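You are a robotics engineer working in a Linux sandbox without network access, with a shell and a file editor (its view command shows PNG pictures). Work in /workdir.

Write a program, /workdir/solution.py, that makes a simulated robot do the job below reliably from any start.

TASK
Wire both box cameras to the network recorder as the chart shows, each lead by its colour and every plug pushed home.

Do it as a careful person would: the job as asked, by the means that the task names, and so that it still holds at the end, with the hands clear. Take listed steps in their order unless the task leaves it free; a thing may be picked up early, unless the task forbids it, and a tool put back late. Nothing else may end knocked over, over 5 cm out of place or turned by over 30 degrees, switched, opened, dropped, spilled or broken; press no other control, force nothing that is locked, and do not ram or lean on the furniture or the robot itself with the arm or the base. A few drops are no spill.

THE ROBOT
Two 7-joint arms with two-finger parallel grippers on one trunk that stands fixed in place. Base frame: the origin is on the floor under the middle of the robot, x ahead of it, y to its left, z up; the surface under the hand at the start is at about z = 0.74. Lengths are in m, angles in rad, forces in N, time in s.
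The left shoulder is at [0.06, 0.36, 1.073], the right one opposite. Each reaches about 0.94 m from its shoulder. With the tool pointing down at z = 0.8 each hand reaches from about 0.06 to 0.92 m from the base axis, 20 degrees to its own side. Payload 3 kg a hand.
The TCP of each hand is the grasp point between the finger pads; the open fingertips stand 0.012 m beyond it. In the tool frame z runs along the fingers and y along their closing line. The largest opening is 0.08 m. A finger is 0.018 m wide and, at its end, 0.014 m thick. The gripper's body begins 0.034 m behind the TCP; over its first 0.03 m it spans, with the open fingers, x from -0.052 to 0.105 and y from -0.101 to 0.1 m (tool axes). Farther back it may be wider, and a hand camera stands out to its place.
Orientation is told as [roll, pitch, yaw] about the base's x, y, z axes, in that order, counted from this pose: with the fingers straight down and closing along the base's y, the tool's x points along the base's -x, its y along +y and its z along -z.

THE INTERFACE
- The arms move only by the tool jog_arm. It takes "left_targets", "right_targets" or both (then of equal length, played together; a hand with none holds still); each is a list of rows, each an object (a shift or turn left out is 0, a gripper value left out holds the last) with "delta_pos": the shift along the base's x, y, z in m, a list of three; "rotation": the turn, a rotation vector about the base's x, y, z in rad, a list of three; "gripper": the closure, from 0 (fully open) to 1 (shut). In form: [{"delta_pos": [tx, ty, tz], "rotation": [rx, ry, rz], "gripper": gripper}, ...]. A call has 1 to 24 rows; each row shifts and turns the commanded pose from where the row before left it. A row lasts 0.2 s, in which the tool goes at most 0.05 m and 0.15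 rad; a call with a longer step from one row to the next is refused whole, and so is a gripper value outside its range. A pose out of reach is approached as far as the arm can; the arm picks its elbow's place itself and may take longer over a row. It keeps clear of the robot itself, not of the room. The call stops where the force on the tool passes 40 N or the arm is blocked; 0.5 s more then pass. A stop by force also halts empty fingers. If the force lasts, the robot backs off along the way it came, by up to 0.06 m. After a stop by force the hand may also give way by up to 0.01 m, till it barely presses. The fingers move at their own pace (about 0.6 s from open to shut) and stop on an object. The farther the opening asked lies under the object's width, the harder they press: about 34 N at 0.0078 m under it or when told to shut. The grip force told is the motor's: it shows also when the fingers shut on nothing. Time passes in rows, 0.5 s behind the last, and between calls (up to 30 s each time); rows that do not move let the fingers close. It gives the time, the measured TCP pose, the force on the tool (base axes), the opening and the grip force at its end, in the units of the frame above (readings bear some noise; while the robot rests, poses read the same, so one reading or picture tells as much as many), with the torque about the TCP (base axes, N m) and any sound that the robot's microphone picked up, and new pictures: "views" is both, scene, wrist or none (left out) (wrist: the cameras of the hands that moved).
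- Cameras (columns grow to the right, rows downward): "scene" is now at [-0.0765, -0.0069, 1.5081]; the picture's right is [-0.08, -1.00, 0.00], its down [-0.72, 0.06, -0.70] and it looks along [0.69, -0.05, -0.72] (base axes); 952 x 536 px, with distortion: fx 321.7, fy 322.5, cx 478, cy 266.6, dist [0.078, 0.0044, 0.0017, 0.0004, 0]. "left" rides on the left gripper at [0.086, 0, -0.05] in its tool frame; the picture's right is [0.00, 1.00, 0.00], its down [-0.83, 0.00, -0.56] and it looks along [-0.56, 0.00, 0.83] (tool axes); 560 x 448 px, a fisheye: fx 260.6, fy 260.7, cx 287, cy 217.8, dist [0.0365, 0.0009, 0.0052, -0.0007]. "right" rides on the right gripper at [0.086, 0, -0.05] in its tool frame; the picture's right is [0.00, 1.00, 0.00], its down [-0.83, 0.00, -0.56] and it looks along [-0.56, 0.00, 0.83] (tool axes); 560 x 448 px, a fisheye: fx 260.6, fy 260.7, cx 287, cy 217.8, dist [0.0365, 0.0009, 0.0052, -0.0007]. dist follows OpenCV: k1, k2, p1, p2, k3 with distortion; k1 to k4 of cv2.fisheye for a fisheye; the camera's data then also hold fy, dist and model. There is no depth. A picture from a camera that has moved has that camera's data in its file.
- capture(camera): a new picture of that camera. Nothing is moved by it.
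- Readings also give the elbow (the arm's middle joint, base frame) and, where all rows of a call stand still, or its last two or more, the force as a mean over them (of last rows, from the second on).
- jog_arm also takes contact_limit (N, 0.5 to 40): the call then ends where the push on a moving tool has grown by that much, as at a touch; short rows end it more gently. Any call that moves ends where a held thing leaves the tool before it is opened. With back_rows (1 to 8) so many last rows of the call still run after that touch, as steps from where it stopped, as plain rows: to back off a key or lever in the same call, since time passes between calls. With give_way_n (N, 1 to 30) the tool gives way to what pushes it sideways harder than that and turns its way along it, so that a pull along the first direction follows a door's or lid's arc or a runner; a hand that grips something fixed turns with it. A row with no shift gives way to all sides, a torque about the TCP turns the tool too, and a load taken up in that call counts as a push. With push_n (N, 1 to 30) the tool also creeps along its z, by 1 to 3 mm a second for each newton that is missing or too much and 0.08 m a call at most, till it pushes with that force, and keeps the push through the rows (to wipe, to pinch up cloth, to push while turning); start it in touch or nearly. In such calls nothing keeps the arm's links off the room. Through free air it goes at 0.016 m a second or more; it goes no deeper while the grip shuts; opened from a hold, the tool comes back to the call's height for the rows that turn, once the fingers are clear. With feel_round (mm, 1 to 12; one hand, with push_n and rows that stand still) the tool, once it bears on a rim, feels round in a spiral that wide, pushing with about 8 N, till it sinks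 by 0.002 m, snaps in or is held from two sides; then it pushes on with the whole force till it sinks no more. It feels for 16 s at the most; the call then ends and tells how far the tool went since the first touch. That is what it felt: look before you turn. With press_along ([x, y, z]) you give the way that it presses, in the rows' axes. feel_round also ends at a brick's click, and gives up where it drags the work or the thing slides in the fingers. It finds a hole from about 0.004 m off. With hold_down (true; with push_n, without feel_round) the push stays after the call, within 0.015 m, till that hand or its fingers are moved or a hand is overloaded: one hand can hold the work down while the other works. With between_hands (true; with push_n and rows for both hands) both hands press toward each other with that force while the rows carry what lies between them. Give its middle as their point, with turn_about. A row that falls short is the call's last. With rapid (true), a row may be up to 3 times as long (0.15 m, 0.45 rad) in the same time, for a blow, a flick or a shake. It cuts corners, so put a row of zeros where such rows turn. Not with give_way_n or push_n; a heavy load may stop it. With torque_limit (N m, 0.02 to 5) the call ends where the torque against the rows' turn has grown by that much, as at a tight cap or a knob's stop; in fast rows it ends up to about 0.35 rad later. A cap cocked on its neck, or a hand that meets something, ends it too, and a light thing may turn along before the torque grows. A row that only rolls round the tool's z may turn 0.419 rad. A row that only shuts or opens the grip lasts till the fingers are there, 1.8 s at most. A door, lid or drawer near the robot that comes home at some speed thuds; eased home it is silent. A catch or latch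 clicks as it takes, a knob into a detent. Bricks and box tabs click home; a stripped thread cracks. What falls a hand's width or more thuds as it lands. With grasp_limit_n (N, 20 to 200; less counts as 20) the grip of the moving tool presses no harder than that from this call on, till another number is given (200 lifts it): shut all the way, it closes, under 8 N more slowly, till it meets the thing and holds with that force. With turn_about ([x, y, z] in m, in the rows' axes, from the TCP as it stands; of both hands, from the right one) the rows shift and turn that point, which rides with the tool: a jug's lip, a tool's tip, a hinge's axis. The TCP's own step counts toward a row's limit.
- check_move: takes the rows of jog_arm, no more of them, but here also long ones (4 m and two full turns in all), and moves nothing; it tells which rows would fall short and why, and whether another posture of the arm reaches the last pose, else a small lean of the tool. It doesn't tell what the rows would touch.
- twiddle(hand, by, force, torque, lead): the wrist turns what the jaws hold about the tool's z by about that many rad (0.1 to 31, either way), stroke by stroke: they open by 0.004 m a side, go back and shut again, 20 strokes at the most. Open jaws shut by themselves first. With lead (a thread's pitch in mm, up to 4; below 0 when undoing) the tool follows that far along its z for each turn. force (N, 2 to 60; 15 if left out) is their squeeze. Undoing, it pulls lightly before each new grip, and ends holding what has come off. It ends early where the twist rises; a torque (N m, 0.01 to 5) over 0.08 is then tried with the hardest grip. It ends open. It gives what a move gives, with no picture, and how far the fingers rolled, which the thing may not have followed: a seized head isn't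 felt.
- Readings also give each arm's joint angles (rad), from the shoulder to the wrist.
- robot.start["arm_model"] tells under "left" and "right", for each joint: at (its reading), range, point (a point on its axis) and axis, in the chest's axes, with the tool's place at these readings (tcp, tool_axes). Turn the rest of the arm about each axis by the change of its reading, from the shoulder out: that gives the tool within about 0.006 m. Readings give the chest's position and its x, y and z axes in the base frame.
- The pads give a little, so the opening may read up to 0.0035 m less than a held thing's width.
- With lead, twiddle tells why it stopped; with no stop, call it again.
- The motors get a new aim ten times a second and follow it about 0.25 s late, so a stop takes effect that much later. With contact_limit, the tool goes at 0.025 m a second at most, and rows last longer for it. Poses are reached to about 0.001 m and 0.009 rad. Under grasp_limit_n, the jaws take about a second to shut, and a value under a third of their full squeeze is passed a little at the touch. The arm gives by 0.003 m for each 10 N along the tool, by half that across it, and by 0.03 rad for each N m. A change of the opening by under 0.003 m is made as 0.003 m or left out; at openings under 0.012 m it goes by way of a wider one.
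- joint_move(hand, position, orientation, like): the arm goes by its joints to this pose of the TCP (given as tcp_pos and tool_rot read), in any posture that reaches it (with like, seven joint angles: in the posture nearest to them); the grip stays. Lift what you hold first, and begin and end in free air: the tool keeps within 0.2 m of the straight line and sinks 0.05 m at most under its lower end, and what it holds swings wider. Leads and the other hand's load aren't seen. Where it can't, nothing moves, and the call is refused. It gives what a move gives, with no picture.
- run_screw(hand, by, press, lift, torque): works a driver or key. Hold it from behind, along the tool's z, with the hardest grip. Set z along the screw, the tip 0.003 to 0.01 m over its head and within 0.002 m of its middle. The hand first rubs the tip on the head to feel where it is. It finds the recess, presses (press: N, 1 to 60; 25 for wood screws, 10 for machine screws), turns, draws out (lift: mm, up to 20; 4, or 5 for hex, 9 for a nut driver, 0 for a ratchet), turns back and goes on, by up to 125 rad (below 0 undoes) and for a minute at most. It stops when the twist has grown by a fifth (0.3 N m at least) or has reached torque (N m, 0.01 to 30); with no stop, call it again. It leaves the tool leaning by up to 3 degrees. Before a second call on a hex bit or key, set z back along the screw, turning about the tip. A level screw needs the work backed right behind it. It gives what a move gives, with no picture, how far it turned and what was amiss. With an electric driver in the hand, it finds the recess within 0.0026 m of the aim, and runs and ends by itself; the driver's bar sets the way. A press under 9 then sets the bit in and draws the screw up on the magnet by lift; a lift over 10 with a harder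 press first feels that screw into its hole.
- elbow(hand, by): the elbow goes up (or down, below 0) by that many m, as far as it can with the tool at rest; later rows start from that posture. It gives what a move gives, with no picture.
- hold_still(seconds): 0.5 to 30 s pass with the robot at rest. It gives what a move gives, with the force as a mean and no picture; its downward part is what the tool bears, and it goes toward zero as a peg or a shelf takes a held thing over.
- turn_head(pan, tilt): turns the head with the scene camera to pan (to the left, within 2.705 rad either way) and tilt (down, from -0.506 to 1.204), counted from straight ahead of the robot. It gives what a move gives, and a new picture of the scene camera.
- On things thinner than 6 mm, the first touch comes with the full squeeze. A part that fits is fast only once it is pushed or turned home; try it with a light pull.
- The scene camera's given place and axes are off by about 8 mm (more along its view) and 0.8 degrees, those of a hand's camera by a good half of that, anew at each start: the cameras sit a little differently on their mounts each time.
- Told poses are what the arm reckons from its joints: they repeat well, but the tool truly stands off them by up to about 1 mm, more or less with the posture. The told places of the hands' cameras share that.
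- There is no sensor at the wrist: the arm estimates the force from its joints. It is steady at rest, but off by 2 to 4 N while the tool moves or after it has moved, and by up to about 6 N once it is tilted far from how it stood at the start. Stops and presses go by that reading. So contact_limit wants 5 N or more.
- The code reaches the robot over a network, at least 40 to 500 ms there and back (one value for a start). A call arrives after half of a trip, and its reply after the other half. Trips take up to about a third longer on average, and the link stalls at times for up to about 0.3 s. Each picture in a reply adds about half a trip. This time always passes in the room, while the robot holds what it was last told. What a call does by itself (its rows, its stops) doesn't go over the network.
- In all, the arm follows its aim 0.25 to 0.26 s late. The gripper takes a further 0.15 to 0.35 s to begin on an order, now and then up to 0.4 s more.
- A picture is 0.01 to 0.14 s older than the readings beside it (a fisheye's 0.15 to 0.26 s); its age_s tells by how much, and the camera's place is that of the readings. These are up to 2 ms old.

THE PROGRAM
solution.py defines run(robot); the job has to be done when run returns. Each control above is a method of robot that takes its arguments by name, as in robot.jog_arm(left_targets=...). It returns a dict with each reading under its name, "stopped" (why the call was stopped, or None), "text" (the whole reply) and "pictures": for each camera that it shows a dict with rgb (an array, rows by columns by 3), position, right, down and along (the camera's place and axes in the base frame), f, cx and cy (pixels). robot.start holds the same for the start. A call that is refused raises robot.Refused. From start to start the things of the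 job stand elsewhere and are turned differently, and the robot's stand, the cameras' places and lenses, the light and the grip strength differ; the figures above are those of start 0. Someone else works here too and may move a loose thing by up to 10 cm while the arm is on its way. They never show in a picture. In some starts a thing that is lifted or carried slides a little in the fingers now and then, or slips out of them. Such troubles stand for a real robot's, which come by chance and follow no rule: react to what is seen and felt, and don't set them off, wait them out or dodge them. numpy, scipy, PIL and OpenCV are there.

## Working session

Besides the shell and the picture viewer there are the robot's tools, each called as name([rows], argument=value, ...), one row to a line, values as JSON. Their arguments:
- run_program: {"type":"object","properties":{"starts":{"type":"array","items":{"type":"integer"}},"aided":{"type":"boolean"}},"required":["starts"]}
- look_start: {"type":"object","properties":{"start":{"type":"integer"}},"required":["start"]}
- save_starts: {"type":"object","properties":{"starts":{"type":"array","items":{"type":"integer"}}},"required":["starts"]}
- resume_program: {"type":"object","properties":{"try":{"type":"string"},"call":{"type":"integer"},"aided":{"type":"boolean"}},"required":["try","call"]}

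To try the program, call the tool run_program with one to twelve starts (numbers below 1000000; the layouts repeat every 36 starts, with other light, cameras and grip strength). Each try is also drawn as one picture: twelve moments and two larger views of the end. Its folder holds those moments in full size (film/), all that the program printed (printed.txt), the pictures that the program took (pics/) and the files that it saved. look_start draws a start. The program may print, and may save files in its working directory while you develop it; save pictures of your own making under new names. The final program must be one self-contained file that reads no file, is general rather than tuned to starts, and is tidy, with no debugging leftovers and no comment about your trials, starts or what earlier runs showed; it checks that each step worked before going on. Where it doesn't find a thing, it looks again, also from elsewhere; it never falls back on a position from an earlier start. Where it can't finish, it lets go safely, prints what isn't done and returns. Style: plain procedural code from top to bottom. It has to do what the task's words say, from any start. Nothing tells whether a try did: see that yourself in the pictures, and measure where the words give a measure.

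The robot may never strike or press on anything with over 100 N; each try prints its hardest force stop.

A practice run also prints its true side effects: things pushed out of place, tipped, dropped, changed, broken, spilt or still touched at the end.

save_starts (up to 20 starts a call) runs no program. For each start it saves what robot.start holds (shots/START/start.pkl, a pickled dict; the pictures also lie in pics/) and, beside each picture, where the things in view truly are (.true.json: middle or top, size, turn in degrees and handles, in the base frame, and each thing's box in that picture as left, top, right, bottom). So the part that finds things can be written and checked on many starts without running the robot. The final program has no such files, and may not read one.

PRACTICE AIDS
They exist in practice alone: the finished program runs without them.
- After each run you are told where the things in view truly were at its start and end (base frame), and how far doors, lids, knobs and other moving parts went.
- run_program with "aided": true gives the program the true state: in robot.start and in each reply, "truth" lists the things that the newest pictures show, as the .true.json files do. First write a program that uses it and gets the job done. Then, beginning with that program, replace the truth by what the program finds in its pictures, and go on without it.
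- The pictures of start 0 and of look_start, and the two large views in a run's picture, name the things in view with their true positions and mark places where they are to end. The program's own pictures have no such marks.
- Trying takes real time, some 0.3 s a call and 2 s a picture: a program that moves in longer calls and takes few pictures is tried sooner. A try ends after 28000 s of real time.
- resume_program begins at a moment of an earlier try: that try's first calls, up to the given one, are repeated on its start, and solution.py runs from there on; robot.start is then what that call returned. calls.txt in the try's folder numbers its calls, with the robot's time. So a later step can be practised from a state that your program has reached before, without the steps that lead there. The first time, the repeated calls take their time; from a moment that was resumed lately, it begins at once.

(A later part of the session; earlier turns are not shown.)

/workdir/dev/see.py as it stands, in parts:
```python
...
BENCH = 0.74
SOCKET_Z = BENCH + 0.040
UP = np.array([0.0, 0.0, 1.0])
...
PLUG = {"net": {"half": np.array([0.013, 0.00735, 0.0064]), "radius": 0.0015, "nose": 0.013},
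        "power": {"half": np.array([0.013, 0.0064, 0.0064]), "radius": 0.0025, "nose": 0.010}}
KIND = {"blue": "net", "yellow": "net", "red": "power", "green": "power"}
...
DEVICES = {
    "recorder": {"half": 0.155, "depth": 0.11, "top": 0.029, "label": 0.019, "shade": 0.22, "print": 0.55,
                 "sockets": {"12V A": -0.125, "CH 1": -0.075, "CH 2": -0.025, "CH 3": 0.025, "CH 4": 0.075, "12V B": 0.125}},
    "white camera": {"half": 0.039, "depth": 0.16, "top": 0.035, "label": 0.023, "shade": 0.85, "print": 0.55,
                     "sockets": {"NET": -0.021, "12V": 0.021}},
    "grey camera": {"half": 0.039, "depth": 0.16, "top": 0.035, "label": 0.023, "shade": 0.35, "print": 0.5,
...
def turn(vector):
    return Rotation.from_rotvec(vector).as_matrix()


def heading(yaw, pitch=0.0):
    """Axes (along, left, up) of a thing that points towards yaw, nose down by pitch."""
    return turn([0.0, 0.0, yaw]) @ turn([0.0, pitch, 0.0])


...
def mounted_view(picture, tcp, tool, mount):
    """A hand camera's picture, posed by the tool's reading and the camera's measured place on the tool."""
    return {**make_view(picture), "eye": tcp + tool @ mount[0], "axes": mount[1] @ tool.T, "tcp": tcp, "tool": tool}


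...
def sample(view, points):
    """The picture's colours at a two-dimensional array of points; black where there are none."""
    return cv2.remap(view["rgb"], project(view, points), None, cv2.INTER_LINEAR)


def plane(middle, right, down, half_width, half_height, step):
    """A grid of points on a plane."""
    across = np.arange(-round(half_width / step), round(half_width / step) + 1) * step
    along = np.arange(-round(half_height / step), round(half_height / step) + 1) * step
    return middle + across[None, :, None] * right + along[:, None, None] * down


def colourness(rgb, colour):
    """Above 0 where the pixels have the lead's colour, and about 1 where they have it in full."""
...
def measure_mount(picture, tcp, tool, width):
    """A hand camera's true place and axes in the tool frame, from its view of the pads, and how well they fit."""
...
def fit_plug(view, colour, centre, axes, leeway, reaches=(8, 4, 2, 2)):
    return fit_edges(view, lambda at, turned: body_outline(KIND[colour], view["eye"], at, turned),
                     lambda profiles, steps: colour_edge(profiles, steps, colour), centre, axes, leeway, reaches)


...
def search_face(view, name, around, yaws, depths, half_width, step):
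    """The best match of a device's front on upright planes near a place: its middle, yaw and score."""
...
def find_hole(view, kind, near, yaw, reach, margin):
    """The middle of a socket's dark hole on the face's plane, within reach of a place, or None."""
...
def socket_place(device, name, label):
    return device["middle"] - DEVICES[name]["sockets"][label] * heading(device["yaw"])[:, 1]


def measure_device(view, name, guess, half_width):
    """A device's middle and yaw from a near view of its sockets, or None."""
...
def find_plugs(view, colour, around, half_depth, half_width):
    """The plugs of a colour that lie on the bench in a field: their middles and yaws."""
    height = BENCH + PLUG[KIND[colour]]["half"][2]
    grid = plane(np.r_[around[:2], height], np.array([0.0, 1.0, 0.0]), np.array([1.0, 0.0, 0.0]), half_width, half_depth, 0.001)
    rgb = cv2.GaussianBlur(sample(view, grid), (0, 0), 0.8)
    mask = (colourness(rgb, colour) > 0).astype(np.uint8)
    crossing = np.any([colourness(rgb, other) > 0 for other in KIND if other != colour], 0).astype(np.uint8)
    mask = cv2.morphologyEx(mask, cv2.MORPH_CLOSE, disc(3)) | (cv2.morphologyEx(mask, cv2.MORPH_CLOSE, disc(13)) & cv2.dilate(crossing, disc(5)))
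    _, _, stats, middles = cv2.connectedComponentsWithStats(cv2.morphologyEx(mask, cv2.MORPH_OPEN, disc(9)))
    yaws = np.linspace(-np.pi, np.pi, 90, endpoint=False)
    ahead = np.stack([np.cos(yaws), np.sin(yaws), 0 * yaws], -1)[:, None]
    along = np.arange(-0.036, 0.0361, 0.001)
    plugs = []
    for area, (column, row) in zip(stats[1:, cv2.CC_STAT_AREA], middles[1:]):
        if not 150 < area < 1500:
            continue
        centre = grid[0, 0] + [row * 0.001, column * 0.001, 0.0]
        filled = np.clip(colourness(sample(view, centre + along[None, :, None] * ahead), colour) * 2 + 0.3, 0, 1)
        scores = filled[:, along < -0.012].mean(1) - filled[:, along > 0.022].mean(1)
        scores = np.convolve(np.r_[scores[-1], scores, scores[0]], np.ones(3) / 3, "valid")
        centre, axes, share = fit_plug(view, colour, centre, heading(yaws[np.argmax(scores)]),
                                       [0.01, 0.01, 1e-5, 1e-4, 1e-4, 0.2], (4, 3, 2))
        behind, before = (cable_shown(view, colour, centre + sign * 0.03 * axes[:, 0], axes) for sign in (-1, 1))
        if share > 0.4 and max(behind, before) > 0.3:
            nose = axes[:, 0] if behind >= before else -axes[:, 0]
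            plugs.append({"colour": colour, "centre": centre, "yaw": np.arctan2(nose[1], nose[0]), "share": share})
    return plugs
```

```bash
cd /workdir/dev; python3 - <<'EOF'
s=open('see.py').read()
s=s.replace("if share > 0.4 and max(behind, before) > 0.3:","if share > 0.45 and abs(behind - before) > 0.15:")
open('see.py','w').write(s)
EOF
cat > act.py <<'EOF'


WIRING = {"blue": [("white camera", "NET"), ("recorder", "CH 3")], "red": [("white camera", "12V"), ("recorder", "12V A")],
          "green": [("recorder", "12V B"), ("grey camera", "12V")], "yellow": [("recorder", "CH 1"), ("grey camera", "NET")]}

SIDE = {"left": 1, "right": -1}
SHOULDER = np.array([0.06, 0.36, 1.073])
REACH = 0.79
DOWN = np.diag([-1.0, 1.0, -1.0])
TRAVEL_Z = SOCKET_Z + 0.055
OPENING = 0.027

# The hand as boxes in the tool frame: fingers, body, the block on its front, camera.
HAND = np.vstack([np.stack(np.meshgrid(*np.linspace(low, high, 12).T), -1).reshape(-1, 3) for low, high in (
    ([-0.011, -0.034, -0.034], [0.011, 0.034, 0.012]), ([-0.020, -0.101, -0.100], [0.020, 0.101, -0.034]),
    ([-0.052, -0.017, -0.081], [-0.020, 0.017, -0.046]), ([0.072, -0.016, -0.083], [0.112, 0.016, -0.049]))])


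def tool_axes(yaw, tilt):
    """The tool's axes with the fingers down, leaning towards yaw by tilt."""
    return heading(yaw, -tilt) @ DOWN


def wrapped(angle):
    return (angle + np.pi) % (2 * np.pi) - np.pi


def told_pose(rig, hand):
    now = rig["now"]
    return np.array(now[hand + "_tcp_pos"], float), Rotation.from_euler("xyz", now[hand + "_tool_rot"]).as_matrix() @ DOWN


def hand_view(rig, hand):
    return mounted_view(rig["now"]["pictures"][hand], *told_pose(rig, hand), rig["mounts"][hand])


def stretch(hand, place, axes):
    """How far the wrist is from the shoulder."""
    return np.linalg.norm(place - 0.21 * axes[:, 2] - SHOULDER * [1, SIDE[hand], 1])


def clear_of_devices(rig, place, axes):
    points = place + HAND @ axes.T
    for name, device in rig["devices"].items():
        ahead, left, up = ((points - device["middle"]) @ heading(device["yaw"])).T
        size = DEVICES[name]
        if np.any((ahead > -0.004) & (ahead < size["depth"]) & (np.abs(left) < size["half"] + 0.004) & (up < size["top"] + 0.003)):
            return False
    return True


def move(rig, goals, step=0.04, opening=None, look=False, **options):
    """Takes each hand straight to its place and axes. Tells whether all got there."""
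    ways = {hand: (place - rig["aim"][hand][0], Rotation.from_matrix(axes @ rig["aim"][hand][1].T).as_rotvec())
            for hand, (place, axes) in goals.items()}
    count = max(int(max(np.linalg.norm(shift) / step, np.linalg.norm(spin) / 0.12)) + 1 for shift, spin in ways.values())
    rest = 3 if look else 0
    grip = {} if opening is None else {"gripper": 1 - opening / 0.08}
    rows = {hand: [{"delta_pos": (shift / count).tolist(), "rotation": (spin / count).tolist(), **grip}] * count
            + [{"delta_pos": [0.0, 0.0, 0.0]}] * rest for hand, (shift, spin) in ways.items()}
    for first in range(0, count + rest, 24):
        views = "wrist" if look and first + 24 >= count + rest else "none"
        reply = rig["robot"].jog_arm(**{hand + "_targets": rows[hand][first:first + 24] for hand in goals}, views=views, **options)
        rig["now"].update(reply)
        rig["calls"] += 1 #D
        if reply.get("heard") or reply["stopped"]: print("      call", rig["calls"], list(goals), reply.get("heard"), (reply["stopped"] or "")[:90], [reply[h + "_contact_force"] for h in goals]) #D
        rig["snapped"] = rig["snapped"] or "snap" in str(reply.get("heard"))
        if reply["stopped"]:
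            break
    for hand, goal in goals.items():
        rig["aim"][hand] = told_pose(rig, hand) if reply["stopped"] else goal
    if reply["stopped"] or "contact_limit" in options:
        return not reply["stopped"]
    short = [hand for hand in goals if np.linalg.norm(told_pose(rig, hand)[0] - goals[hand][0]) > 0.005]
    for hand in short:
        print("      short", hand, told_pose(rig, hand)[0], goals[hand][0]) #D
        rig["aim"][hand] = told_pose(rig, hand)
    return not short


def shift_hand(rig, hand, by, **options):
    place, axes = rig["aim"][hand]
    return move(rig, {hand: (place + by, axes)}, **options)


def set_fingers(rig, hand, opening):
    """Opens or shuts the fingers and gives the width at which they stand."""
    shift_hand(rig, hand, np.zeros(3), opening=opening)
    return rig["now"][hand + "_width"]


def rise(rig):
    """Lifts low hands over the devices."""
    for hand in SIDE:
        missing = TRAVEL_Z - rig["aim"][hand][0][2]
        if missing > 0.002:
            shift_hand(rig, hand, missing * UP, step=0.02)


def bench_place(rig, before, left, height):
    """A place before the recorder's face, to the left of its middle and over the bench."""
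    recorder = rig["devices"]["recorder"]
    return np.r_[recorder["middle"][:2], BENCH] + heading(recorder["yaw"]) @ [-before, left, height]


def travel(rig, hand, place, axes, span=(), **options):
    """Takes an empty hand to a place over the devices' height, with the other hand out of its way to all of span."""
    rise(rig)
    other = "left" if hand == "right" else "right"
    aside = max(SIDE[other] * point[1] + 0.36 for point in (place, *span))
    parked, now = np.array([0.55, SIDE[other] * max(aside, 0.2), BENCH + 0.24]), rig["aim"][other][0]
    if SIDE[other] * now[1] < aside - 0.01:
        move(rig, {other: (parked, tool_axes(0.0, 0.0))})
    return move(rig, {hand: (place, axes)}, **options)


def measure_mounts(rig):
    """Finds how both hand cameras sit, from pictures of the open fingers against the bench."""
    for ahead, aside in ((0.45, 0.22), (0.40, 0.16), (0.48, 0.28)):
        goals = {hand: (np.array([ahead, aside * side, BENCH + 0.14]), tool_axes(0.0, -0.4)) for hand, side in SIDE.items()}
        if not move(rig, goals, opening=0.08, look=True):
            continue
        for hand in SIDE:
            mount, share = measure_mount(rig["now"]["pictures"][hand], *told_pose(rig, hand), rig["now"][hand + "_width"])
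            print("mount", hand, np.round(mount[0] * 1000, 1), share) #D
            if share > 0.8:
                rig["mounts"].setdefault(hand, mount)
        if len(rig["mounts"]) == 2:
            return True
    return False


def look_at_face(rig, device):
    """A near view of a device's sockets by the nearer hand, or None."""
    hand = "left" if device["middle"][1] > 0 else "right"
    place = device["middle"] + heading(device["yaw"]) @ [-0.058, 0.0, 0.07]
    return hand_view(rig, hand) if travel(rig, hand, place, tool_axes(device["yaw"], 0.2), opening=0.08, look=True) else None


def find_recorder(rig):
    for ahead, aside in ((0.56, 0.15), (0.48, 0.15), (0.56, 0.32)):
        rise(rig)
        goals = {hand: (np.array([ahead, aside * side, BENCH + 0.27]), tool_axes(0.0, 0.2)) for hand, side in SIDE.items()}
        if not move(rig, goals, look=True):
            continue
        guess = max((search_face(hand_view(rig, hand), "recorder", np.array([ahead + 0.2, aside * side, SOCKET_Z]),
                                 np.arange(-3, 4) * 0.08, np.arange(-0.15, 0.151, 0.006), 0.25, 0.003)
                     for hand, side in SIDE.items()), key=lambda face: face["score"])
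        print("recorder guess", guess) #D
        view = look_at_face(rig, guess) if guess["score"] > 0.55 else None
        recorder = view and measure_device(view, "recorder", guess, 0.04)
        if recorder:
            rig["devices"]["recorder"] = recorder
            return True
    return False


def find_cameras(rig):
    """Looks along the recorder's line on both sides for the box cameras."""
    for aside in (0.3, -0.3, 0.42, -0.42, 0.22, -0.22):
        guess = {"middle": bench_place(rig, 0.0, aside, SOCKET_Z - BENCH), "yaw": rig["devices"]["recorder"]["yaw"]}
        view = look_at_face(rig, guess)
        for name in DEVICES:
            camera = view and name not in rig["devices"] and measure_device(view, name, guess, 0.09)
            if camera:
                rig["devices"][name] = camera
        if len(rig["devices"]) == len(DEVICES):
            return True
    return False


def seat(rig, socket):
    """The middle and axes of a plug's body when it is home in a socket."""
    device = rig["devices"][socket[0]]
    axes = heading(device["yaw"])
    return socket_place(device, *socket) - BODY * axes[:, 0], axes


def colour_area(view, colours, middle, axes, half_length, half_width):
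    """How many square millimetres of a level patch show one of these colours."""
    rgb = sample(view, plane(middle, axes[:, 1], axes[:, 0], half_width, half_length, 0.001))
    return np.sum(np.any([colourness(rgb, colour) > 0 for colour in colours], 0))


def others(colour):
    return [other for other in KIND if other != colour]


def survey(rig, wiring, further, wider):
    """Looks over the bench with both hands. Gives the sockets that hold their plug and the loose plugs."""
    rise(rig)
    yaw = rig["devices"]["recorder"]["yaw"]
    goals = {hand: (bench_place(rig, 0.09 + further, side * (0.18 + wider), 0.22), tool_axes(yaw, -0.12)) for hand, side in SIDE.items()}
    if not move(rig, goals, opening=0.08, look=True):
        return None
    views = [hand_view(rig, hand) for hand in SIDE]
    filled, plugs = [], []
    for colour, sockets in wiring.items():
        for socket in sockets:
            centre, axes = seat(rig, socket)
            if max(colour_area(view, [colour], centre + 0.003 * UP, axes, 0.010, 0.005) for view in views) > 100:
                filled.append(socket)
        seated = [seat(rig, socket)[0] for socket in sockets if socket in filled]
        found = [{**plug, "view": view} for view in views
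                 for plug in find_plugs(view, colour, view["eye"] + [0.06, 0.0, 0.0], 0.21, 0.28)]
        found.sort(key=lambda plug: np.linalg.norm(plug["centre"] - plug["view"]["eye"]))
        loose = []
        for plug in found:
            ray = (plug["centre"] - plug["view"]["eye"]) / np.linalg.norm(plug["centre"] - plug["view"]["eye"])
            if all(np.linalg.norm(np.cross(centre - plug["centre"], ray)) > 0.018 for centre in seated) \
                    and all(np.linalg.norm(plug["centre"] - known["centre"]) > 0.013 for known in loose):
                loose.append(plug)
        plugs += sorted(loose, key=lambda plug: -plug["share"])[:len(sockets) - len(seated)]
    return filled, plugs


def grasp_height(tilt, clearance):
    return BENCH + 0.012 * np.cos(tilt) + 0.009 * np.sin(tilt) + clearance


def fingers_free(place, axes, plugs):
    """Whether the open fingers come down beside all these plugs."""
    for plug in plugs:
        points = plug["centre"] + np.linspace(-0.02, 0.024, 9)[:, None] * heading(plug["yaw"])[:, 0]
        along, across, _ = ((points - place) @ axes).T
        if np.any((np.abs(along) < 0.018) & (np.abs(across) < OPENING / 2 + 0.022)):
            return False
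    return True


def plan_grasp(rig, hands, plug, socket, neighbours):
    """A hand and its pose to take a plug to its socket, or None where the plug has to be drawn free first."""
    view, axes, foreign = plug["view"], heading(plug["yaw"]), others(plug["colour"])
    home, home_axes = seat(rig, socket)
    place = plug["centre"] - 0.004 * axes[:, 0]
    covered = colour_area(view, foreign, plug["centre"] + 0.007 * UP, axes, 0.013, 0.004) > 8
    if covered or abs(wrapped(plug["yaw"])) > 1.9 or not fingers_free(place, axes, neighbours):
        return None
    cable_beside = colour_area(view, foreign, place - 0.004 * UP, axes, 0.012, OPENING / 2 + 0.015) > 8
    for clearance in (0.0044,) if cable_beside else (0.0014, 0.0044):
        for tilt in (0.2, 0.3):
            for skew in (0.0, 0.15, -0.15):
                pose = np.r_[place[:2], grasp_height(tilt, clearance)], tool_axes(plug["yaw"] + skew, tilt)
                strain = {hand: max(stretch(hand, *pose), stretch(hand, home, home_axes @ tool_axes(0.0, tilt))) for hand in hands}
                hand = min(strain, key=strain.get)
                if strain[hand] < REACH and clear_of_devices(rig, *pose):
                    return hand, pose
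    return None


def holds_plug(rig, hand, colour):
    """Whether the fingers stand as wide as the plug's body, less the pads' give."""
    return -0.0015 < rig["now"][hand + "_width"] - 2 * PLUG[KIND[colour]]["half"][1] < 0.0005


def pick(rig, hand, plug, socket, neighbours):
    """Grips a plug after a near look. Gives its middle and axes in the tool frame, or None."""
    for _ in range(3):
        above = np.r_[plug["centre"][:2], TRAVEL_Z], tool_axes(plug["yaw"], 0.2)
        if not travel(rig, hand, *above, span=[seat(rig, socket)[0]], opening=OPENING, look=True):
            return None
        view = hand_view(rig, hand)
        found = [near for near in find_plugs(view, plug["colour"], plug["centre"], 0.05, 0.05) if near["share"] > 0.55]
        if not found:
            print("    not found at hover") #D
            return None
        near = {**min(found, key=lambda near: np.linalg.norm(near["centre"] - plug["centre"])), "view": view}
        print("    near", np.round(near["centre"], 4), round(near["yaw"], 2), round(near["share"], 2)) #D
        plan = plan_grasp(rig, [hand], near, socket, neighbours)
        if plan is None:
            print("    no plan at hover") #D
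            return None
        steady = np.linalg.norm(near["centre"] - plug["centre"]) < 0.015 and abs(wrapped(near["yaw"] - plug["yaw"])) < 0.35
        plug = near
        if steady:
            break
    place, axes = plan[1]
    if move(rig, {hand: (np.r_[place[:2], TRAVEL_Z - 0.01], axes)}) and move(rig, {hand: (place + 0.022 * UP, axes)}, step=0.025) \
            and move(rig, {hand: (place, axes)}, step=0.005, contact_limit=10):
        set_fingers(rig, hand, 0.0)
        print("    grasp", np.round(place, 4), np.round(rig["now"][hand + "_tool_rot"], 2), rig["now"][hand + "_width"], rig["now"][hand + "_grasp_force"]) #D
        if holds_plug(rig, hand, plug["colour"]):
            tcp, tool = told_pose(rig, hand)
            return (plug["centre"] - tcp) @ tool * [1, 0, 1], tool.T @ np.c_[np.cross(tool[:, 1], UP), tool[:, 1], UP]
        set_fingers(rig, hand, OPENING)
    return None


def carrying(hold, centre, axes):
    """The tool's pose that brings a held plug to this middle and these axes."""
    tool = axes @ hold[1].T
    return centre - tool @ hold[0], tool


def held_plug(rig, hand, hold):
    tcp, tool = told_pose(rig, hand)
    return tcp + tool @ hold[0], tool @ hold[1]


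def check_hold(rig, hand, colour, hold):
    """The held plug's pose in the tool frame as the newest picture shows it, or None."""
    view = hand_view(rig, hand)
    centre, axes = held_plug(rig, hand, hold)
    leeway = [0.002, 0.0004, 0.004, 0.01, 0.12, 0.015]
    fits = [fit_plug(view, colour, centre + drop * UP, axes @ turn([0.0, pitch, 0.0]), leeway)
            for drop, pitch in ((0.0, 0.0), (-0.004, 0.0), (0.0, 0.25), (0.0, -0.25))]
    centre, axes, share = max(fits, key=lambda fit: fit[2] + 0.08 * (fit is fits[0]))
    seen = (centre - view["tcp"]) @ view["tool"], view["tool"].T @ axes
    print("    hold", np.round((seen[0] - hold[0]) @ hold[1] * 1000, 1), np.round(Rotation.from_matrix(hold[1].T @ seen[1]).as_rotvec(), 3), [round(f[2], 2) for f in fits]) #D
    truth_hold(rig, hand, colour, centre, axes) #D
    return seen if share > 0.4 else None


def firm(hold):
    """Whether a plug sits in the fingers so that it can be pushed home."""
    ahead, _, up = hold[0] @ hold[1]
    tilt = np.arcsin(hold[1][2, 0])
    return -0.0005 < ahead < 0.012 and up > -0.0145 and -0.05 < tilt < 0.42


def push_home(rig, hand, hold, home, ahead):
    """Pushes a plug that is in its socket's mouth straight on till it snaps."""
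    for limit in (26, 34):
        if not rig["snapped"]:
            left = (home - held_plug(rig, hand, hold)[0]) @ ahead
            shift_hand(rig, hand, (left + 0.013) * ahead, step=0.001, contact_limit=limit)
            print("    pushed", limit, round((home - held_plug(rig, hand, hold)[0]) @ ahead * 1000, 1), rig["snapped"], rig["now"][hand + "_contact_force"]) #D
    pressing = (rig["aim"][hand][0] - told_pose(rig, hand)[0]) @ ahead
    if pressing > 0.001:
        shift_hand(rig, hand, -pressing * ahead, step=0.003)
    return rig["snapped"] or (home - held_plug(rig, hand, hold)[0]) @ ahead < 0.0015


def insert(rig, hand, colour, socket, hold):
    """Carries a gripped plug to its socket and pushes it home. Tells whether it did, and gives the last known hold."""
    home, axes = seat(rig, socket)
    ahead, nose = axes[:, 0], PLUG[KIND[colour]]["nose"]
    centre, lying = held_plug(rig, hand, hold)
    back = max(0.003, (centre - home) @ ahead + 0.028)
    carry_z = SOCKET_Z + 0.02
    before = home - (nose + 0.028) * ahead
    if not (shift_hand(rig, hand, 0.012 * UP - back * lying[:, 0], step=0.012)
            and shift_hand(rig, hand, (carry_z - 0.012 - centre[2]) * UP, step=0.02)
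            and move(rig, {hand: carrying(hold, np.r_[before[:2], carry_z], axes)}, step=0.025)):
        return False, hold
    for left, up in ((0, 0), (0, 0), (0, 0.0018), (0, -0.0018), (0.0018, 0), (-0.0018, 0)):
        if not (move(rig, {hand: carrying(hold, before - 0.013 * UP, axes)}, step=0.015, look=True) and holds_plug(rig, hand, colour)):
            return False, hold
        seen = check_hold(rig, hand, colour, hold)
        if seen is None or not firm(seen):
            return False, seen or hold
        hold = seen
        device = rig["devices"][socket[0]]
        hole = find_hole(hand_view(rig, hand), KIND[colour], socket_place(device, *socket), device["yaw"], 0.003, 0.0025)
        print("    hole", None if hole is None else np.round((hole - socket_place(device, *socket)) * 1000, 1)) #D
        target = (home if hole is None else hole - BODY * ahead) + axes @ [0.0, left, up]
        mouth = target - (nose + 0.004) * ahead
        if not move(rig, {hand: carrying(hold, mouth, axes)}, step=0.012):
            return False, hold
        miss = mouth - held_plug(rig, hand, hold)[0]
        rig["snapped"] = False
        if np.linalg.norm(np.cross(miss, ahead)) > 0.0003:
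            shift_hand(rig, hand, miss)
        shift_hand(rig, hand, 0.010 * ahead, step=0.001, contact_limit=10)
        depth = nose - (home - held_plug(rig, hand, hold)[0]) @ ahead
        print("    entered", np.round(miss * 1000, 1), round(depth * 1000, 1), np.round((held_plug(rig, hand, hold)[0] - target)[1:] * 1000, 1), rig["now"][hand + "_contact_force"]) #D
        if depth > 0.0025 and push_home(rig, hand, hold, home, ahead):
            return True, hold
        shift_hand(rig, hand, -0.016 * ahead, step=0.004)
    return False, hold


def put_down(rig, hand, hold, socket):
    """Lays a held plug level on the bench before its socket and lets go."""
    home, axes = seat(rig, socket)
    if rig["now"][hand + "_width"] > 0.002:
        place, tool = carrying(hold, np.r_[(home - 0.085 * axes[:, 0])[:2], BENCH + 0.0075], axes)
        if not 0.0 < tool[:, 2] @ axes[:, 0] < 0.35:
            tool = axes @ tool_axes(0.0, 0.2)
        place[2] = max(place[2], grasp_height(0.35, 0.001))
        move(rig, {hand: (place + 0.025 * UP, tool)}, step=0.02)
        shift_hand(rig, hand, -0.025 * UP, step=0.005, contact_limit=7)
    set_fingers(rig, hand, OPENING)


def trace_cable(view, plug):
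    """Places along a plug's boot and cable, each with the yaw towards the plug."""
    place, yaw = np.r_[plug["centre"][:2], BENCH + 0.004] - 0.019 * heading(plug["yaw"])[:, 0], plug["yaw"]
    stations = []
    for _ in range(22):
        stations.append((place, yaw))
        yaws = yaw + np.linspace(-0.4, 0.4, 17)
        backs = -np.stack([np.cos(yaws), np.sin(yaws), 0 * yaws], -1)
        shown = colourness(sample(view, place + np.arange(0.003, 0.016, 0.001)[None, :, None] * backs[:, None]), plug["colour"])
        scores = np.clip(shown, -0.5, 1).mean(1) - 0.3 * (yaws - yaw) ** 2
        if scores.max() < -0.25:
            break
        place, yaw = place + 0.005 * backs[np.argmax(scores)], yaws[np.argmax(scores)]
    return stations


def plan_draw(rig, plug, neighbours):
    """A hand's pose on the first free stretch of a plug's cable, or None."""
    view = plug["view"]
    for tolerated in (8, 60):
        for place, yaw in trace_cable(view, plug)[2:]:
            square = np.arctan(np.tan(yaw))
            for hand_yaw in square + np.array([0.0, 0.3, -0.3, 0.6, -0.6]):
                pose = np.r_[place[:2], grasp_height(0.0, 0.0006)], tool_axes(hand_yaw, 0.0)
                hand = min(SIDE, key=lambda hand: stretch(hand, *pose))
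                if stretch(hand, *pose) < REACH and clear_of_devices(rig, *pose) and fingers_free(place, heading(hand_yaw), neighbours) \
                        and colour_area(view, others(plug["colour"]), place, heading(hand_yaw), 0.012, 0.022) <= tolerated:
                    return hand, pose[0], hand_yaw
    return None


def draw_free(rig, plug, neighbours, anchor, slack):
    """Draws a plug by its cable to an open spot, nose towards the devices, and not over slack away from an anchor."""
    plan = plan_draw(rig, plug, neighbours)
    if plan is None:
        print("    no draw plan") #D
        return
    hand, place, hand_yaw = plan
    ahead = heading(rig["devices"]["recorder"]["yaw"])[:, 0]
    end_yaw = np.clip(hand_yaw - wrapped(plug["yaw"]), -1.4, 1.4)
    tail = turn([0.0, 0.0, end_yaw - hand_yaw]) @ (plug["centre"] - place)

    def cost(spot):
        lands = spot + tail
        near_devices = max(0.0, (lands - bench_place(rig, 0.075, 0.0, 0.0)) @ ahead)
        taut = 0.0 if anchor is None else max(0.0, np.linalg.norm(lands - anchor) - slack)
        clutter = colour_area(plug["view"], others(plug["colour"]), lands, np.eye(3), 0.03, 0.035)
        outside = max(0.0, abs(lands[1] - rig["devices"]["recorder"]["middle"][1]) - 0.34) + max(0.0, 0.52 - spot[0])
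        return clutter + 2e4 * (near_devices + taut + outside) + 1e3 * np.linalg.norm(spot - place + 0.06 * ahead) \
            + 1e4 * (not clear_of_devices(rig, spot, tool_axes(end_yaw, 0.0)))

    spot = min((place - length * heading(angle)[:, 0] for length in (0.045, 0.07, 0.095, 0.12) for angle in np.arange(-6, 7) * 0.25), key=cost)
    print("    draw", hand, np.round(place, 3), round(hand_yaw, 2), np.round(spot, 3), round(end_yaw, 2), round(cost(spot))) #D
    axes = tool_axes(hand_yaw, 0.0)
    if not (travel(rig, hand, np.r_[place[:2], TRAVEL_Z], axes, span=[spot], opening=0.018)
            and move(rig, {hand: (place + 0.022 * UP, axes)}, step=0.025)):
        return
    move(rig, {hand: (place, axes)}, step=0.005, contact_limit=7)
    if 0.0015 < set_fingers(rig, hand, 0.0) < 0.011:
        print("    cable width", rig["now"][hand + "_width"]) #D
        shift_hand(rig, hand, 0.003 * UP - 0.015 * ahead, step=0.005)
        move(rig, {hand: (spot + 0.003 * UP, tool_axes(end_yaw, 0.0))}, step=0.005, contact_limit=9)
    set_fingers(rig, hand, 0.018)


def pair_up(rig, wiring, filled, plugs):
    """Which loose plug goes to which socket, so that no lead crosses itself."""
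    jobs = []
    for colour, sockets in wiring.items():
        ends = sorted((plug for plug in plugs if plug["colour"] == colour), key=lambda plug: plug["centre"][1])
        free = sorted((socket for socket in sockets if socket not in filled), key=lambda socket: seat(rig, socket)[0][1])
        if len(ends) == 1:
            free.sort(key=lambda socket: np.linalg.norm(seat(rig, socket)[0] - ends[0]["centre"]))
        jobs += zip(ends, free)
    return jobs


def do_next(rig, wiring, filled, plugs, failures):
    """Plugs in the handiest loose plug, or draws one free where none can be gripped."""
    jobs = []
    for plug, socket in pair_up(rig, wiring, filled, plugs):
        neighbours = [other for other in plugs if other is not plug]
        plan = plan_grasp(rig, SIDE, plug, socket, neighbours) if failures[socket] % 3 < 2 else None
        rank = failures[socket] // 3, plan is None, KIND[plug["colour"]] == "net", -plug["centre"][0]
        jobs.append((rank, plug, socket, neighbours, plan))
    _, plug, socket, neighbours, plan = min(jobs, key=lambda job: job[0])
    print("job", rig["calls"], rig["now"]["time"], plug["colour"], np.round(plug["centre"], 3), round(plug["yaw"], 2), socket, plan and plan[0], failures[socket]) #D
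    if plan is None:
        mate = next(other for other in wiring[plug["colour"]] if other != socket)
        anchor = seat(rig, mate)[0]
        slack = max(np.linalg.norm(point - anchor) for point in (seat(rig, socket)[0], plug["centre"]))
        draw_free(rig, plug, neighbours, anchor if mate in filled else None, slack)
        failures[socket] += 3 - failures[socket] % 3
        return
    hand = plan[0]
    hold = pick(rig, hand, plug, socket, neighbours)
    if hold is None:
        failures[socket] += 1
        return
    done, hold = insert(rig, hand, plug["colour"], socket, hold)
    if done:
        set_fingers(rig, hand, OPENING)
    else:
        failures[socket] += 1
        put_down(rig, hand, hold, socket)


def standing_out(rig, wiring):
    """From near views of all devices, the sockets whose plug isn't home, each with its colour and how far it stands out."""
    amiss = []
    for name in sorted(DEVICES, key=lambda name: -rig["devices"][name]["middle"][1]):
        view = look_at_face(rig, rig["devices"][name])
        for colour, sockets in wiring.items():
            for socket in sockets:
                if socket[0] == name and view:
                    home, axes = seat(rig, socket)
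                    fits = [fit_plug(view, colour, home - out * axes[:, 0], axes, [0.005, 0.0005, 0.0002, 0.02, 0.02, 0.02], (5, 3, 2))
                            for out in (0.0, 0.005)]
                    centre, _, share = max(fits, key=lambda fit: fit[2])
                    out = (home - centre) @ axes[:, 0]
                    print("  inspect", socket, round(out * 1000, 1), [round(f[2], 2) for f in fits]) #D
                    if out > 0.002 or share < 0.3:
                        amiss.append((socket, colour, max(out, 0.0)))
    return amiss


def push_again(rig, socket, colour, out):
    """Grips a plug that sits in its socket and pushes it home."""
    home, axes = seat(rig, socket)
    hand = "left" if home[1] > 0 else "right"
    hold = np.array([0.004, 0.0, -0.0085]) @ tool_axes(0.0, 0.2), tool_axes(0.0, 0.2).T
    place, tool = carrying(hold, home - out * axes[:, 0], axes)
    if not (travel(rig, hand, np.r_[place[:2], TRAVEL_Z], tool, opening=OPENING)
            and move(rig, {hand: (place, tool)}, step=0.005, contact_limit=8)):
        return False
    set_fingers(rig, hand, 0.0)
    rig["snapped"] = False
    done = holds_plug(rig, hand, colour) and push_home(rig, hand, hold, home, axes[:, 0])
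    set_fingers(rig, hand, OPENING)
    return done


def wire_up(rig):
    """Does the job and gives what is left undone."""
    if not measure_mounts(rig):
        return "all leads: the hand cameras didn't see the fingers"
    if not (find_recorder(rig) and find_cameras(rig)):
        return "all leads: not all three devices were found"
    print(rig["devices"]) #D
    wiring = WIRING
    sockets = [socket for pair in wiring.values() for socket in pair]
    failures = dict.fromkeys(sockets, 0)
    lookouts = [(0.0, 0.0), (0.12, 0.0), (0.03, 0.14), (-0.04, -0.04)]
    undone, blind = sockets, 0
    for _ in range(36):
        filled, plugs = survey(rig, wiring, *lookouts[blind % len(lookouts)]) or ([], [])
        undone = [socket for socket in sockets if socket not in filled]
        print("survey", len(filled), [(p["colour"], np.round(p["centre"][:2], 3).tolist(), round(float(p["yaw"]), 2), round(float(p["share"]), 2)) for p in plugs]) #D
        if plugs:
            blind = 0
            do_next(rig, wiring, filled, plugs, failures)
        elif undone:
            blind += 1
            if blind == 2 * len(lookouts):
                break
        else:
            undone = [socket for socket, colour, out in standing_out(rig, wiring) if not push_again(rig, socket, colour, out)]
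            if not undone:
                return None
    return "the plugs of " + ", ".join(" ".join(socket) for socket in undone)


def run(robot):
    rig = {"robot": robot, "now": dict(robot.start), "mounts": {}, "devices": {}, "snapped": False}
    rig["calls"] = 0 #D
    rig["aim"] = {hand: told_pose(rig, hand) for hand in SIDE}
    undone = wire_up(rig)
    rise(rig)
    move(rig, {hand: (np.array([0.52, 0.28 * side, BENCH + 0.28]), tool_axes(0.0, 0.0)) for hand, side in SIDE.items()})
    print("Both cameras are wired." if undone is None else "Not done: " + undone)


def truth_hold(rig, hand, colour, centre, axes): #D
    for t in rig["now"].get("truth", []): #D
        if colour in t["name"] and "plug" in t["name"] and np.linalg.norm(np.array(t["centre"]) - centre) < 0.03: #D
            c = np.array(t["centre"]) - (0.0015 * axes[:, 0] if KIND[colour] == "net" else 0) #D
            print("      truth err", np.round((centre - c) * 1000, 1), "tilt", t["tilt"], "fit", round(90 + np.degrees(np.arcsin(axes[2, 0])), 1), "yaw", t["yaw"]) #D
EOF
sed -i 's/^# Plugs: half sizes.*/BODY = 0.013\n&/' see.py
cat > build.sh <<'EOF'
#!/bin/bash
cd /workdir/dev
if [ "$1" = final ]; then cat see.py act.py | grep -v '#D$' | python3 -c "import sys;print(sys.stdin.read().rstrip())" > ../solution.py; else cat see.py act.py > ../solution.py; fi
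python3 -c "import ast;ast.parse(open('/workdir/solution.py').read())" && wc -l ../solution.py
EOF
chmod +x build.sh; ./build.sh
```

```text
902 ../solution.py
```

run_program(starts=[0], aided=true)

```text
start 0: the program ran to its end; ended at 333 s after 159 calls; force stops 0; side effects: none; picture: runs/009_start0/film.png
truly, at the start (base frame, m): blue network lead middle [0.552, 0.155, 0.742]; blue network plug middle [0.627, 0.33, 0.746], turned -71.0 degrees; blue network plug middle [0.718, 0.06, 0.746], turned -71.0 degrees; red power lead middle [0.624, 0.21, 0.743]; red power plug middle [0.702, 0.291, 0.746], turned -88.0 degrees; red power plug middle [0.709, 0.136, 0.746], turned -87.0 degrees; yellow network lead middle [0.588, -0.212, 0.742]; yellow network plug middle [0.751, -0.31, 0.746], turned -72.0 degrees; yellow network plug middle [0.667, -0.037, 0.746], turned -74.0 degrees; green power lead middle [0.525, -0.047, 0.744]; green power plug middle [0.585, -0.14, 0.747], turned -103.0 degrees; green power plug middle [0.623, 0.007, 0.746], turned -104.0 degrees; sensor block middle [0.588, -0.469, 0.75], turned -98.0 degrees; sensor cradle middle [0.678, -0.469, 0.749], turned -80.0 degrees; camera board middle [0.778, -0.474, 0.756], turned -90.0 degrees
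truly, at the end (base frame, m): blue network lead middle [0.652, 0.155, 0.754]; blue network plug middle [0.766, 0.332, 0.78], turned -90.0 degrees; blue network plug middle [0.767, -0.013, 0.78], turned -90.0 degrees; red power lead middle [0.685, 0.213, 0.769]; red power plug middle [0.765, 0.29, 0.78], turned -90.0 degrees; red power plug middle [0.765, 0.136, 0.78], turned -90.0 degrees; yellow network lead middle [0.667, -0.099, 0.756]; yellow network plug middle [0.767, -0.31, 0.78], turned -90.0 degrees; yellow network plug middle [0.766, 0.086, 0.78], turned -90.0 degrees; green power lead middle [0.686, -0.197, 0.766]; green power plug middle [0.765, -0.268, 0.78], turned -90.0 degrees; green power plug middle [0.765, -0.114, 0.78], turned -89.0 degrees; sensor block middle [0.588, -0.469, 0.75], turned -98.0 degrees; sensor cradle middle [0.678, -0.469, 0.749], turned -80.0 degrees; camera board middle [0.778, -0.474, 0.756], turned -90.0 degrees; dome base middle [0.64, -0.598, 0.756], turned -65.0 degrees
.39] 0.0141 34.1
    hold [ 1.1  0.  -0.2] [-0.003 -0.024  0.008] [np.float64(0.79), np.float64(0.79), np.float64(0.81), np.float64(0.81)]
      truth err [ 0.2 -0.4 -0.6] tilt 92 fit 91.6 yaw -90.0
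    hole [ 0.  -0.  -0.1]
    entered [-0.   0.1  0.1] 5.3 [0.2 0.1] [-5.1, 0.0, 1.9]
      call 118 ['left'] snap stopped in row 18 (left hand): the force on the tool changed by as much as was asked; the  [[-3.6, -0.3, 1.3]]
    pushed 26 -1.3 True [-3.6, -0.3, 1.3]
survey 7 [('yellow', [0.749, -0.306], -0.45, 0.82)]
job 121 253.0 yellow [ 0.749 -0.306  0.746] -0.45 ('grey camera', 'NET') None 0
    draw right [ 0.647 -0.255  0.753] 0.05 [ 0.578 -0.19   0.753] 0.5 66
      call 124 ['right'] None stopped in row 5 (right hand): the force on the tool changed by as much as was asked; the  [[0.4, 0.0, -0.7]]
survey 7 [('yellow', [0.758, -0.3], -0.37, 0.76)]
job 128 265.8 yellow [ 0.758 -0.3    0.746] -0.37 ('grey camera', 'NET') None 3
    draw right [ 0.645 -0.251  0.753] 0.03 [ 0.575 -0.186  0.753] 0.4 66
      call 131 ['right'] None stopped in row 5 (right hand): the force on the tool changed by as much as was asked; the  [[0.2, 0.3, -1.3]]
    cable width 0.003
survey 7 [('yellow', [0.696, -0.185], 0.04, 0.89)]
job 137 284.4 yellow [ 0.696 -0.185  0.746] 0.04 ('grey camera', 'NET') right 6
    near [ 0.6964 -0.1852  0.7464] 0.07 0.88
    grasp [ 0.6924 -0.1855  0.7549] [ 0.   -0.2   0.07] 0.0141 34.4
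    hold [ 0.6 -0.  -0.5] [-0.     0.026  0.   ] [np.float64(0.79), np.float64(0.78), np.float64(0.81), np.float64(0.78)]
      truth err [ 0.1  0.5 -1.2] tilt 90 fit 88.5 yaw -89.0
    hole [0.  0.2 0.2]
    entered [1.3 0.8 0.8] 4.6 [-0.4 -0.6] [-2.3, 0.6, -2.9]
      call 150 ['right'] snap stopped in row 18 (right hand): the force on the tool changed by as much as was asked; the [[-5.6, -0.2, -0.5]]
    pushed 26 -1.1 True [-5.6, -0.2, -0.5]
survey 8 []
  inspect ('white camera', 'NET') -0.3 [np.float64(0.76), np.float64(0.76)]
  inspect ('white camera', '12V') 0.5 [np.float64(0.82), np.float64(0.83)]
  inspect ('recorder', 'CH 3') 0.0 [np.float64(0.86), np.float64(0.86)]
  inspect ('recorder', '12V A') -0.2 [np.float64(0.82), np.float64(0.82)]
  inspect ('recorder', '12V B') 0.4 [np.float64(0.85), np.float64(0.85)]
  inspect ('recorder', 'CH 1') -0.0 [np.float64(0.89), np.float64(0.89)]
  inspect ('grey camera', '12V') -1.7 [np.float64(0.86), np.float64(0.86)]
  inspect ('grey camera', 'NET') -1.9 [np.float64(0.85), np.float64(0.85)]
Both cameras are wired.
```

```bash
cd /workdir; sed 's/np.float64//g; s/array//g' runs/009_start0/printed.txt | cut -c1-260 | head -90
```

```text
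mount left [ 87.7  -2.6 -50.5] 1.0
mount right [ 86.8   0.1 -45.5] 1.0
recorder guess {'middle': ([0.778 , 0.0135, 0.78  ]), 'yaw': (0.0), 'score': 0.912030816078186}
{'recorder': {'middle': ([0.77711933, 0.01088702, 0.77905049]), 'yaw': (0.004366439478839912), 'score': 0.8219215273857117}, 'white camera': {'middle': ([0.77678909, 0.31068129, 0.779344  ]), 'yaw': (0.0026981862256348034), 'score': 0.8436621427536011}, 'grey 
survey 0 [('blue', [0.715, 0.06], 0.32, 0.86), ('blue', [0.623, 0.33], 0.4, 0.62), ('red', [0.707, 0.136], 0.03, 0.86), ('red', [0.7, 0.291], 0.06, 0.86), ('green', [0.585, -0.139], -0.28, 0.85), ('green', [0.623, 0.007], -0.27, 0.79), ('yellow', [0.665, -0.03
job 7 26.1 red [0.707 0.136 0.746] 0.03 ('recorder', '12V A') left 0
    near [0.7071 0.1353 0.7464] 0.05 0.83
    grasp [0.7031 0.1351 0.7549] [-0.   -0.2   0.05] 0.0122 33.8
    hold [ 2.  -0.1 -0.5] [-0.001 -0.007  0.01 ] [(0.86), (0.81), (0.79), (0.79)]
      truth err [ 0.  -0.6 -0.7] tilt 90 fit 90.4 yaw -89.0
    hole [ 0.  -0.1  0.2]
    entered [-0.5 -0.1  0.8] 3.8 [-0.5  0.2] [-4.1, 0.4, 0.0]
      call 21 ['left'] snap stopped in row 15 (left hand): the force on the tool changed by as much as was asked; the  [[-4.7, 2.2, 3.9]]
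    pushed 26 -1.6 True [-4.7, 2.2, 3.9]
survey 1 [('blue', [0.714, 0.06], 0.31, 0.86), ('blue', [0.623, 0.33], 0.28, 0.53), ('red', [0.7, 0.29], 0.11, 0.86), ('green', [0.585, -0.14], -0.27, 0.85), ('green', [0.623, 0.006], -0.27, 0.81), ('yellow', [0.749, -0.311], 0.31, 0.88), ('yellow', [0.665, -0
job 24 57.8 red [0.7   0.29  0.746] 0.11 ('white camera', '12V') left 0
    near [0.7012 0.2894 0.7464] 0.11 0.83
    grasp [0.6972 0.289  0.7549] [-0.   -0.21  0.11] 0.0122 34.1
    hold [ 2.2 -0.1 -0.8] [0.    0.005 0.003] [(0.76), (0.75), (0.76), (0.75)]
      truth err [ 1.4 -1.4 -1.4] tilt 90 fit 90.1 yaw -90.0
    hole [ 0.  -0.2 -0.5]
    entered [ 0.1 -0.4 -0.4] 4.8 [-0.1 -0.3] [-5.2, 0.6, 1.6]
      call 37 ['left'] snap stopped in row 16 (left hand): the force on the tool changed by as much as was asked; the  [[-4.7, 1.0, 1.6]]
    pushed 26 -2.1 True [-4.7, 1.0, 1.6]
survey 2 [('blue', [0.715, 0.06], 0.31, 0.88), ('blue', [0.623, 0.331], 0.47, 0.56), ('green', [0.583, -0.14], -0.28, 0.83), ('green', [0.622, 0.006], -0.25, 0.78), ('yellow', [0.748, -0.311], 0.3, 0.89), ('yellow', [0.663, -0.039], 0.31, 0.83)]
job 40 88.8 green [0.622 0.006 0.746] -0.25 ('recorder', '12V B') right 0
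    near [0.6228 0.0067 0.7464] -0.25 0.85
    grasp [0.6189 0.0077 0.7579] [-0.   -0.2  -0.25] 0.0122 34.5
    hold [ 3.3 -0.  -0.9] [ 0.001 -0.011 -0.001] [(0.78), (0.78), (0.76), (0.78)]
      truth err [ 2.2  0.  -0.6] tilt 90 fit 90.9 yaw -89.0
    hole [-0.   0.7  0.6]
    entered [ 1.3 -0.3  0.1] 4.5 [-0.2 -0.2] [-1.8, -0.2, -0.6]
      call 54 ['right'] snap stopped in row 16 (right hand): the force on the tool changed by as much as was asked; the [[-4.1, 0.1, -0.8]]
    pushed 26 -2.8 True [-4.1, 0.1, -0.8]
survey 3 [('blue', [0.715, 0.06], 0.31, 0.89), ('blue', [0.624, 0.331], 0.32, 0.58), ('green', [0.572, -0.195], -0.98, 0.69), ('yellow', [0.749, -0.311], 0.28, 0.88), ('yellow', [0.665, -0.039], 0.31, 0.85)]
job 57 124.0 green [ 0.572 -0.195  0.746] -0.98 ('grey camera', '12V') right 0
    near [ 0.572  -0.1947  0.7464] -1.02 0.85
    grasp [ 0.5699 -0.1913  0.7549] [ 0.   -0.21 -1.01] 0.0122 34.5
    hold [ 2.4 -0.  -1.4] [-0.001  0.011 -0.004] [(0.74), (0.72), (0.76), (0.74)]
      truth err [ 1.9  0.6 -1.1] tilt 90 fit 89.7 yaw -90.0
    hole [-0.  -0.1  0.4]
    entered [ 0.3 -0.4 -0.3] 4.9 [ 0.3 -1.2] [-3.9, 2.4, -1.8]
      call 70 ['right'] snap stopped in row 17 (right hand): the force on the tool changed by as much as was asked; the [[-4.4, 0.0, 0.2]]
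    pushed 26 -2.4 True [-4.4, 0.0, 0.2]
survey 4 [('blue', [0.714, 0.06], 0.32, 0.86), ('blue', [0.623, 0.33], 0.39, 0.61), ('yellow', [0.749, -0.311], 0.3, 0.86), ('yellow', [0.665, -0.038], 0.31, 0.81)]
job 73 156.4 blue [0.714 0.06  0.746] 0.32 ('recorder', 'CH 3') right 0
    near [0.7162 0.0594 0.7464] 0.32 0.88
    grasp [0.7124 0.0581 0.7549] [ 0.   -0.21  0.32] 0.0141 33.4
    hold [ 1.1 -0.1 -0.4] [ 0.     0.002 -0.005] [(0.81), (0.78), (0.78), (0.74)]
      truth err [ 0.1  0.4 -0.7] tilt 91 fit 90.3 yaw -90.0
    hole [-0.   0.6  0.8]
    entered [-0.7 -0.  -0.7] 4.8 [ 0.1 -0.5] [-4.6, -1.6, -5.1]
      call 87 ['right'] snap stopped in row 18 (right hand): the force on the tool changed by as much as was asked; the [[-5.0, -1.5, -4.1]]
    pushed 26 -1.4 True [-5.0, -1.5, -4.1]
survey 5 [('blue', [0.623, 0.33], 0.53, 0.57), ('yellow', [0.749, -0.311], 0.28, 0.86), ('yellow', [0.665, -0.039], 0.32, 0.83)]
job 90 190.1 yellow [ 0.665 -0.039  0.746] 0.32 ('recorder', 'CH 1') left 0
    near [ 0.664  -0.0385  0.7464] 0.29 0.89
    grasp [ 0.6601 -0.0396  0.7549] [-0.01 -0.21  0.29] 0.0141 33.8
    hold [ 0.6 -0.1 -0.1] [ 0.001 -0.012  0.008] [(0.89), (0.9), (0.88), (0.9)]
      truth err [-1.  -1.1 -0.9] tilt 91 fit 91.0 yaw -89.0
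    hole [ 0. -0. -0.]
    entered [-0.1 -0.1 -0.2] 5.8 [-0.7  0.6] [-3.8, 0.7, 4.0]
      call 103 ['left'] snap stopped in row 17 (left hand): the force on the tool changed by as much as was asked; the  [[-4.9, 2.0, 4.0]]
    pushed 26 -0.3 True [-4.9, 2.0, 4.0]
survey 6 [('blue', [0.623, 0.33], 0.48, 0.64), ('yellow', [0.749, -0.306], -0.44, 0.86)]
job 106 223.0 blue [0.623 0.33  0.746] 0.48 ('white camera', 'NET') left 0
    near [0.6252 0.3285 0.7464] 0.39 0.9
    grasp [0.6215 0.3269 0.7549] [-0.   -0.2   0.39] 0.0141 34.1
    hold [ 1.1  0.  -0.2] [-0.003 -0.024  0.008] [(0.79), (0.79), (0.81), (0.81)]
      truth err [ 0.2 -0.4 -0.6] tilt 92 fit 91.6 yaw -90.0
    hole [ 0.  -0.  -0.1]
    entered [-0.   0.1  0.1] 5.3 [0.2 0.1] [-5.1, 0.0, 1.9]
      call 118 ['left'] snap stopped in row 18 (left hand): the force on the tool changed by as much as was asked; the  [[-3.6, -0.3, 1.3]]
    pushed 26 -1.3 True [-3.6, -0.3, 1.3]
survey 7 [('yellow', [0.749, -0.306], -0.45, 0.82)]
job 121 253.0 yellow [ 0.749 -0.306  0.746] -0.45 ('grey camera', 'NET') None 0
    draw right [ 0.647 -0.255  0.753] 0.05 [ 0.578 -0.19   0.753] 0.5 66
      call 124 ['right'] None stopped in row 5 (right hand): the force on the tool changed by as much as was asked; the  [[0.4, 0.0, -0.7]]
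survey 7 [('yellow', [0.758, -0.3], -0.37, 0.76)]
job 128 265.8 yellow [ 0.758 -0.3    0.746] -0.37 ('grey camera', 'NET') None 3
    draw right [ 0.645 -0.251  0.753] 0.03 [ 0.575 -0.186  0.753] 0.4 66
      call 131 ['right'] None stopped in row 5 (right hand): the force on the tool changed by as much as was asked; the  [[0.2, 0.3, -1.3]]
    cable width 0.003
survey 7 [('yellow', [0.696, -0.185], 0.04, 0.89)]
job 137 284.4 yellow [ 0.696 -0.185  0.746] 0.04 ('grey camera', 'NET') right 6
    near [ 0.6964 -0.1852  0.7464] 0.07 0.88
    grasp [ 0.6924 -0.1855  0.7549] [ 0.   -0.2   0.07] 0.0141 34.4
    hold [ 0.6 -0.  -0.5] [-0.     0.026  0.   ] [(0.79), (0.78), (0.81), (0.78)]
      truth err [ 0.1  0.5 -1.2] tilt 90 fit 88.5 yaw -89.0
    hole [0.  0.2 0.2]
```

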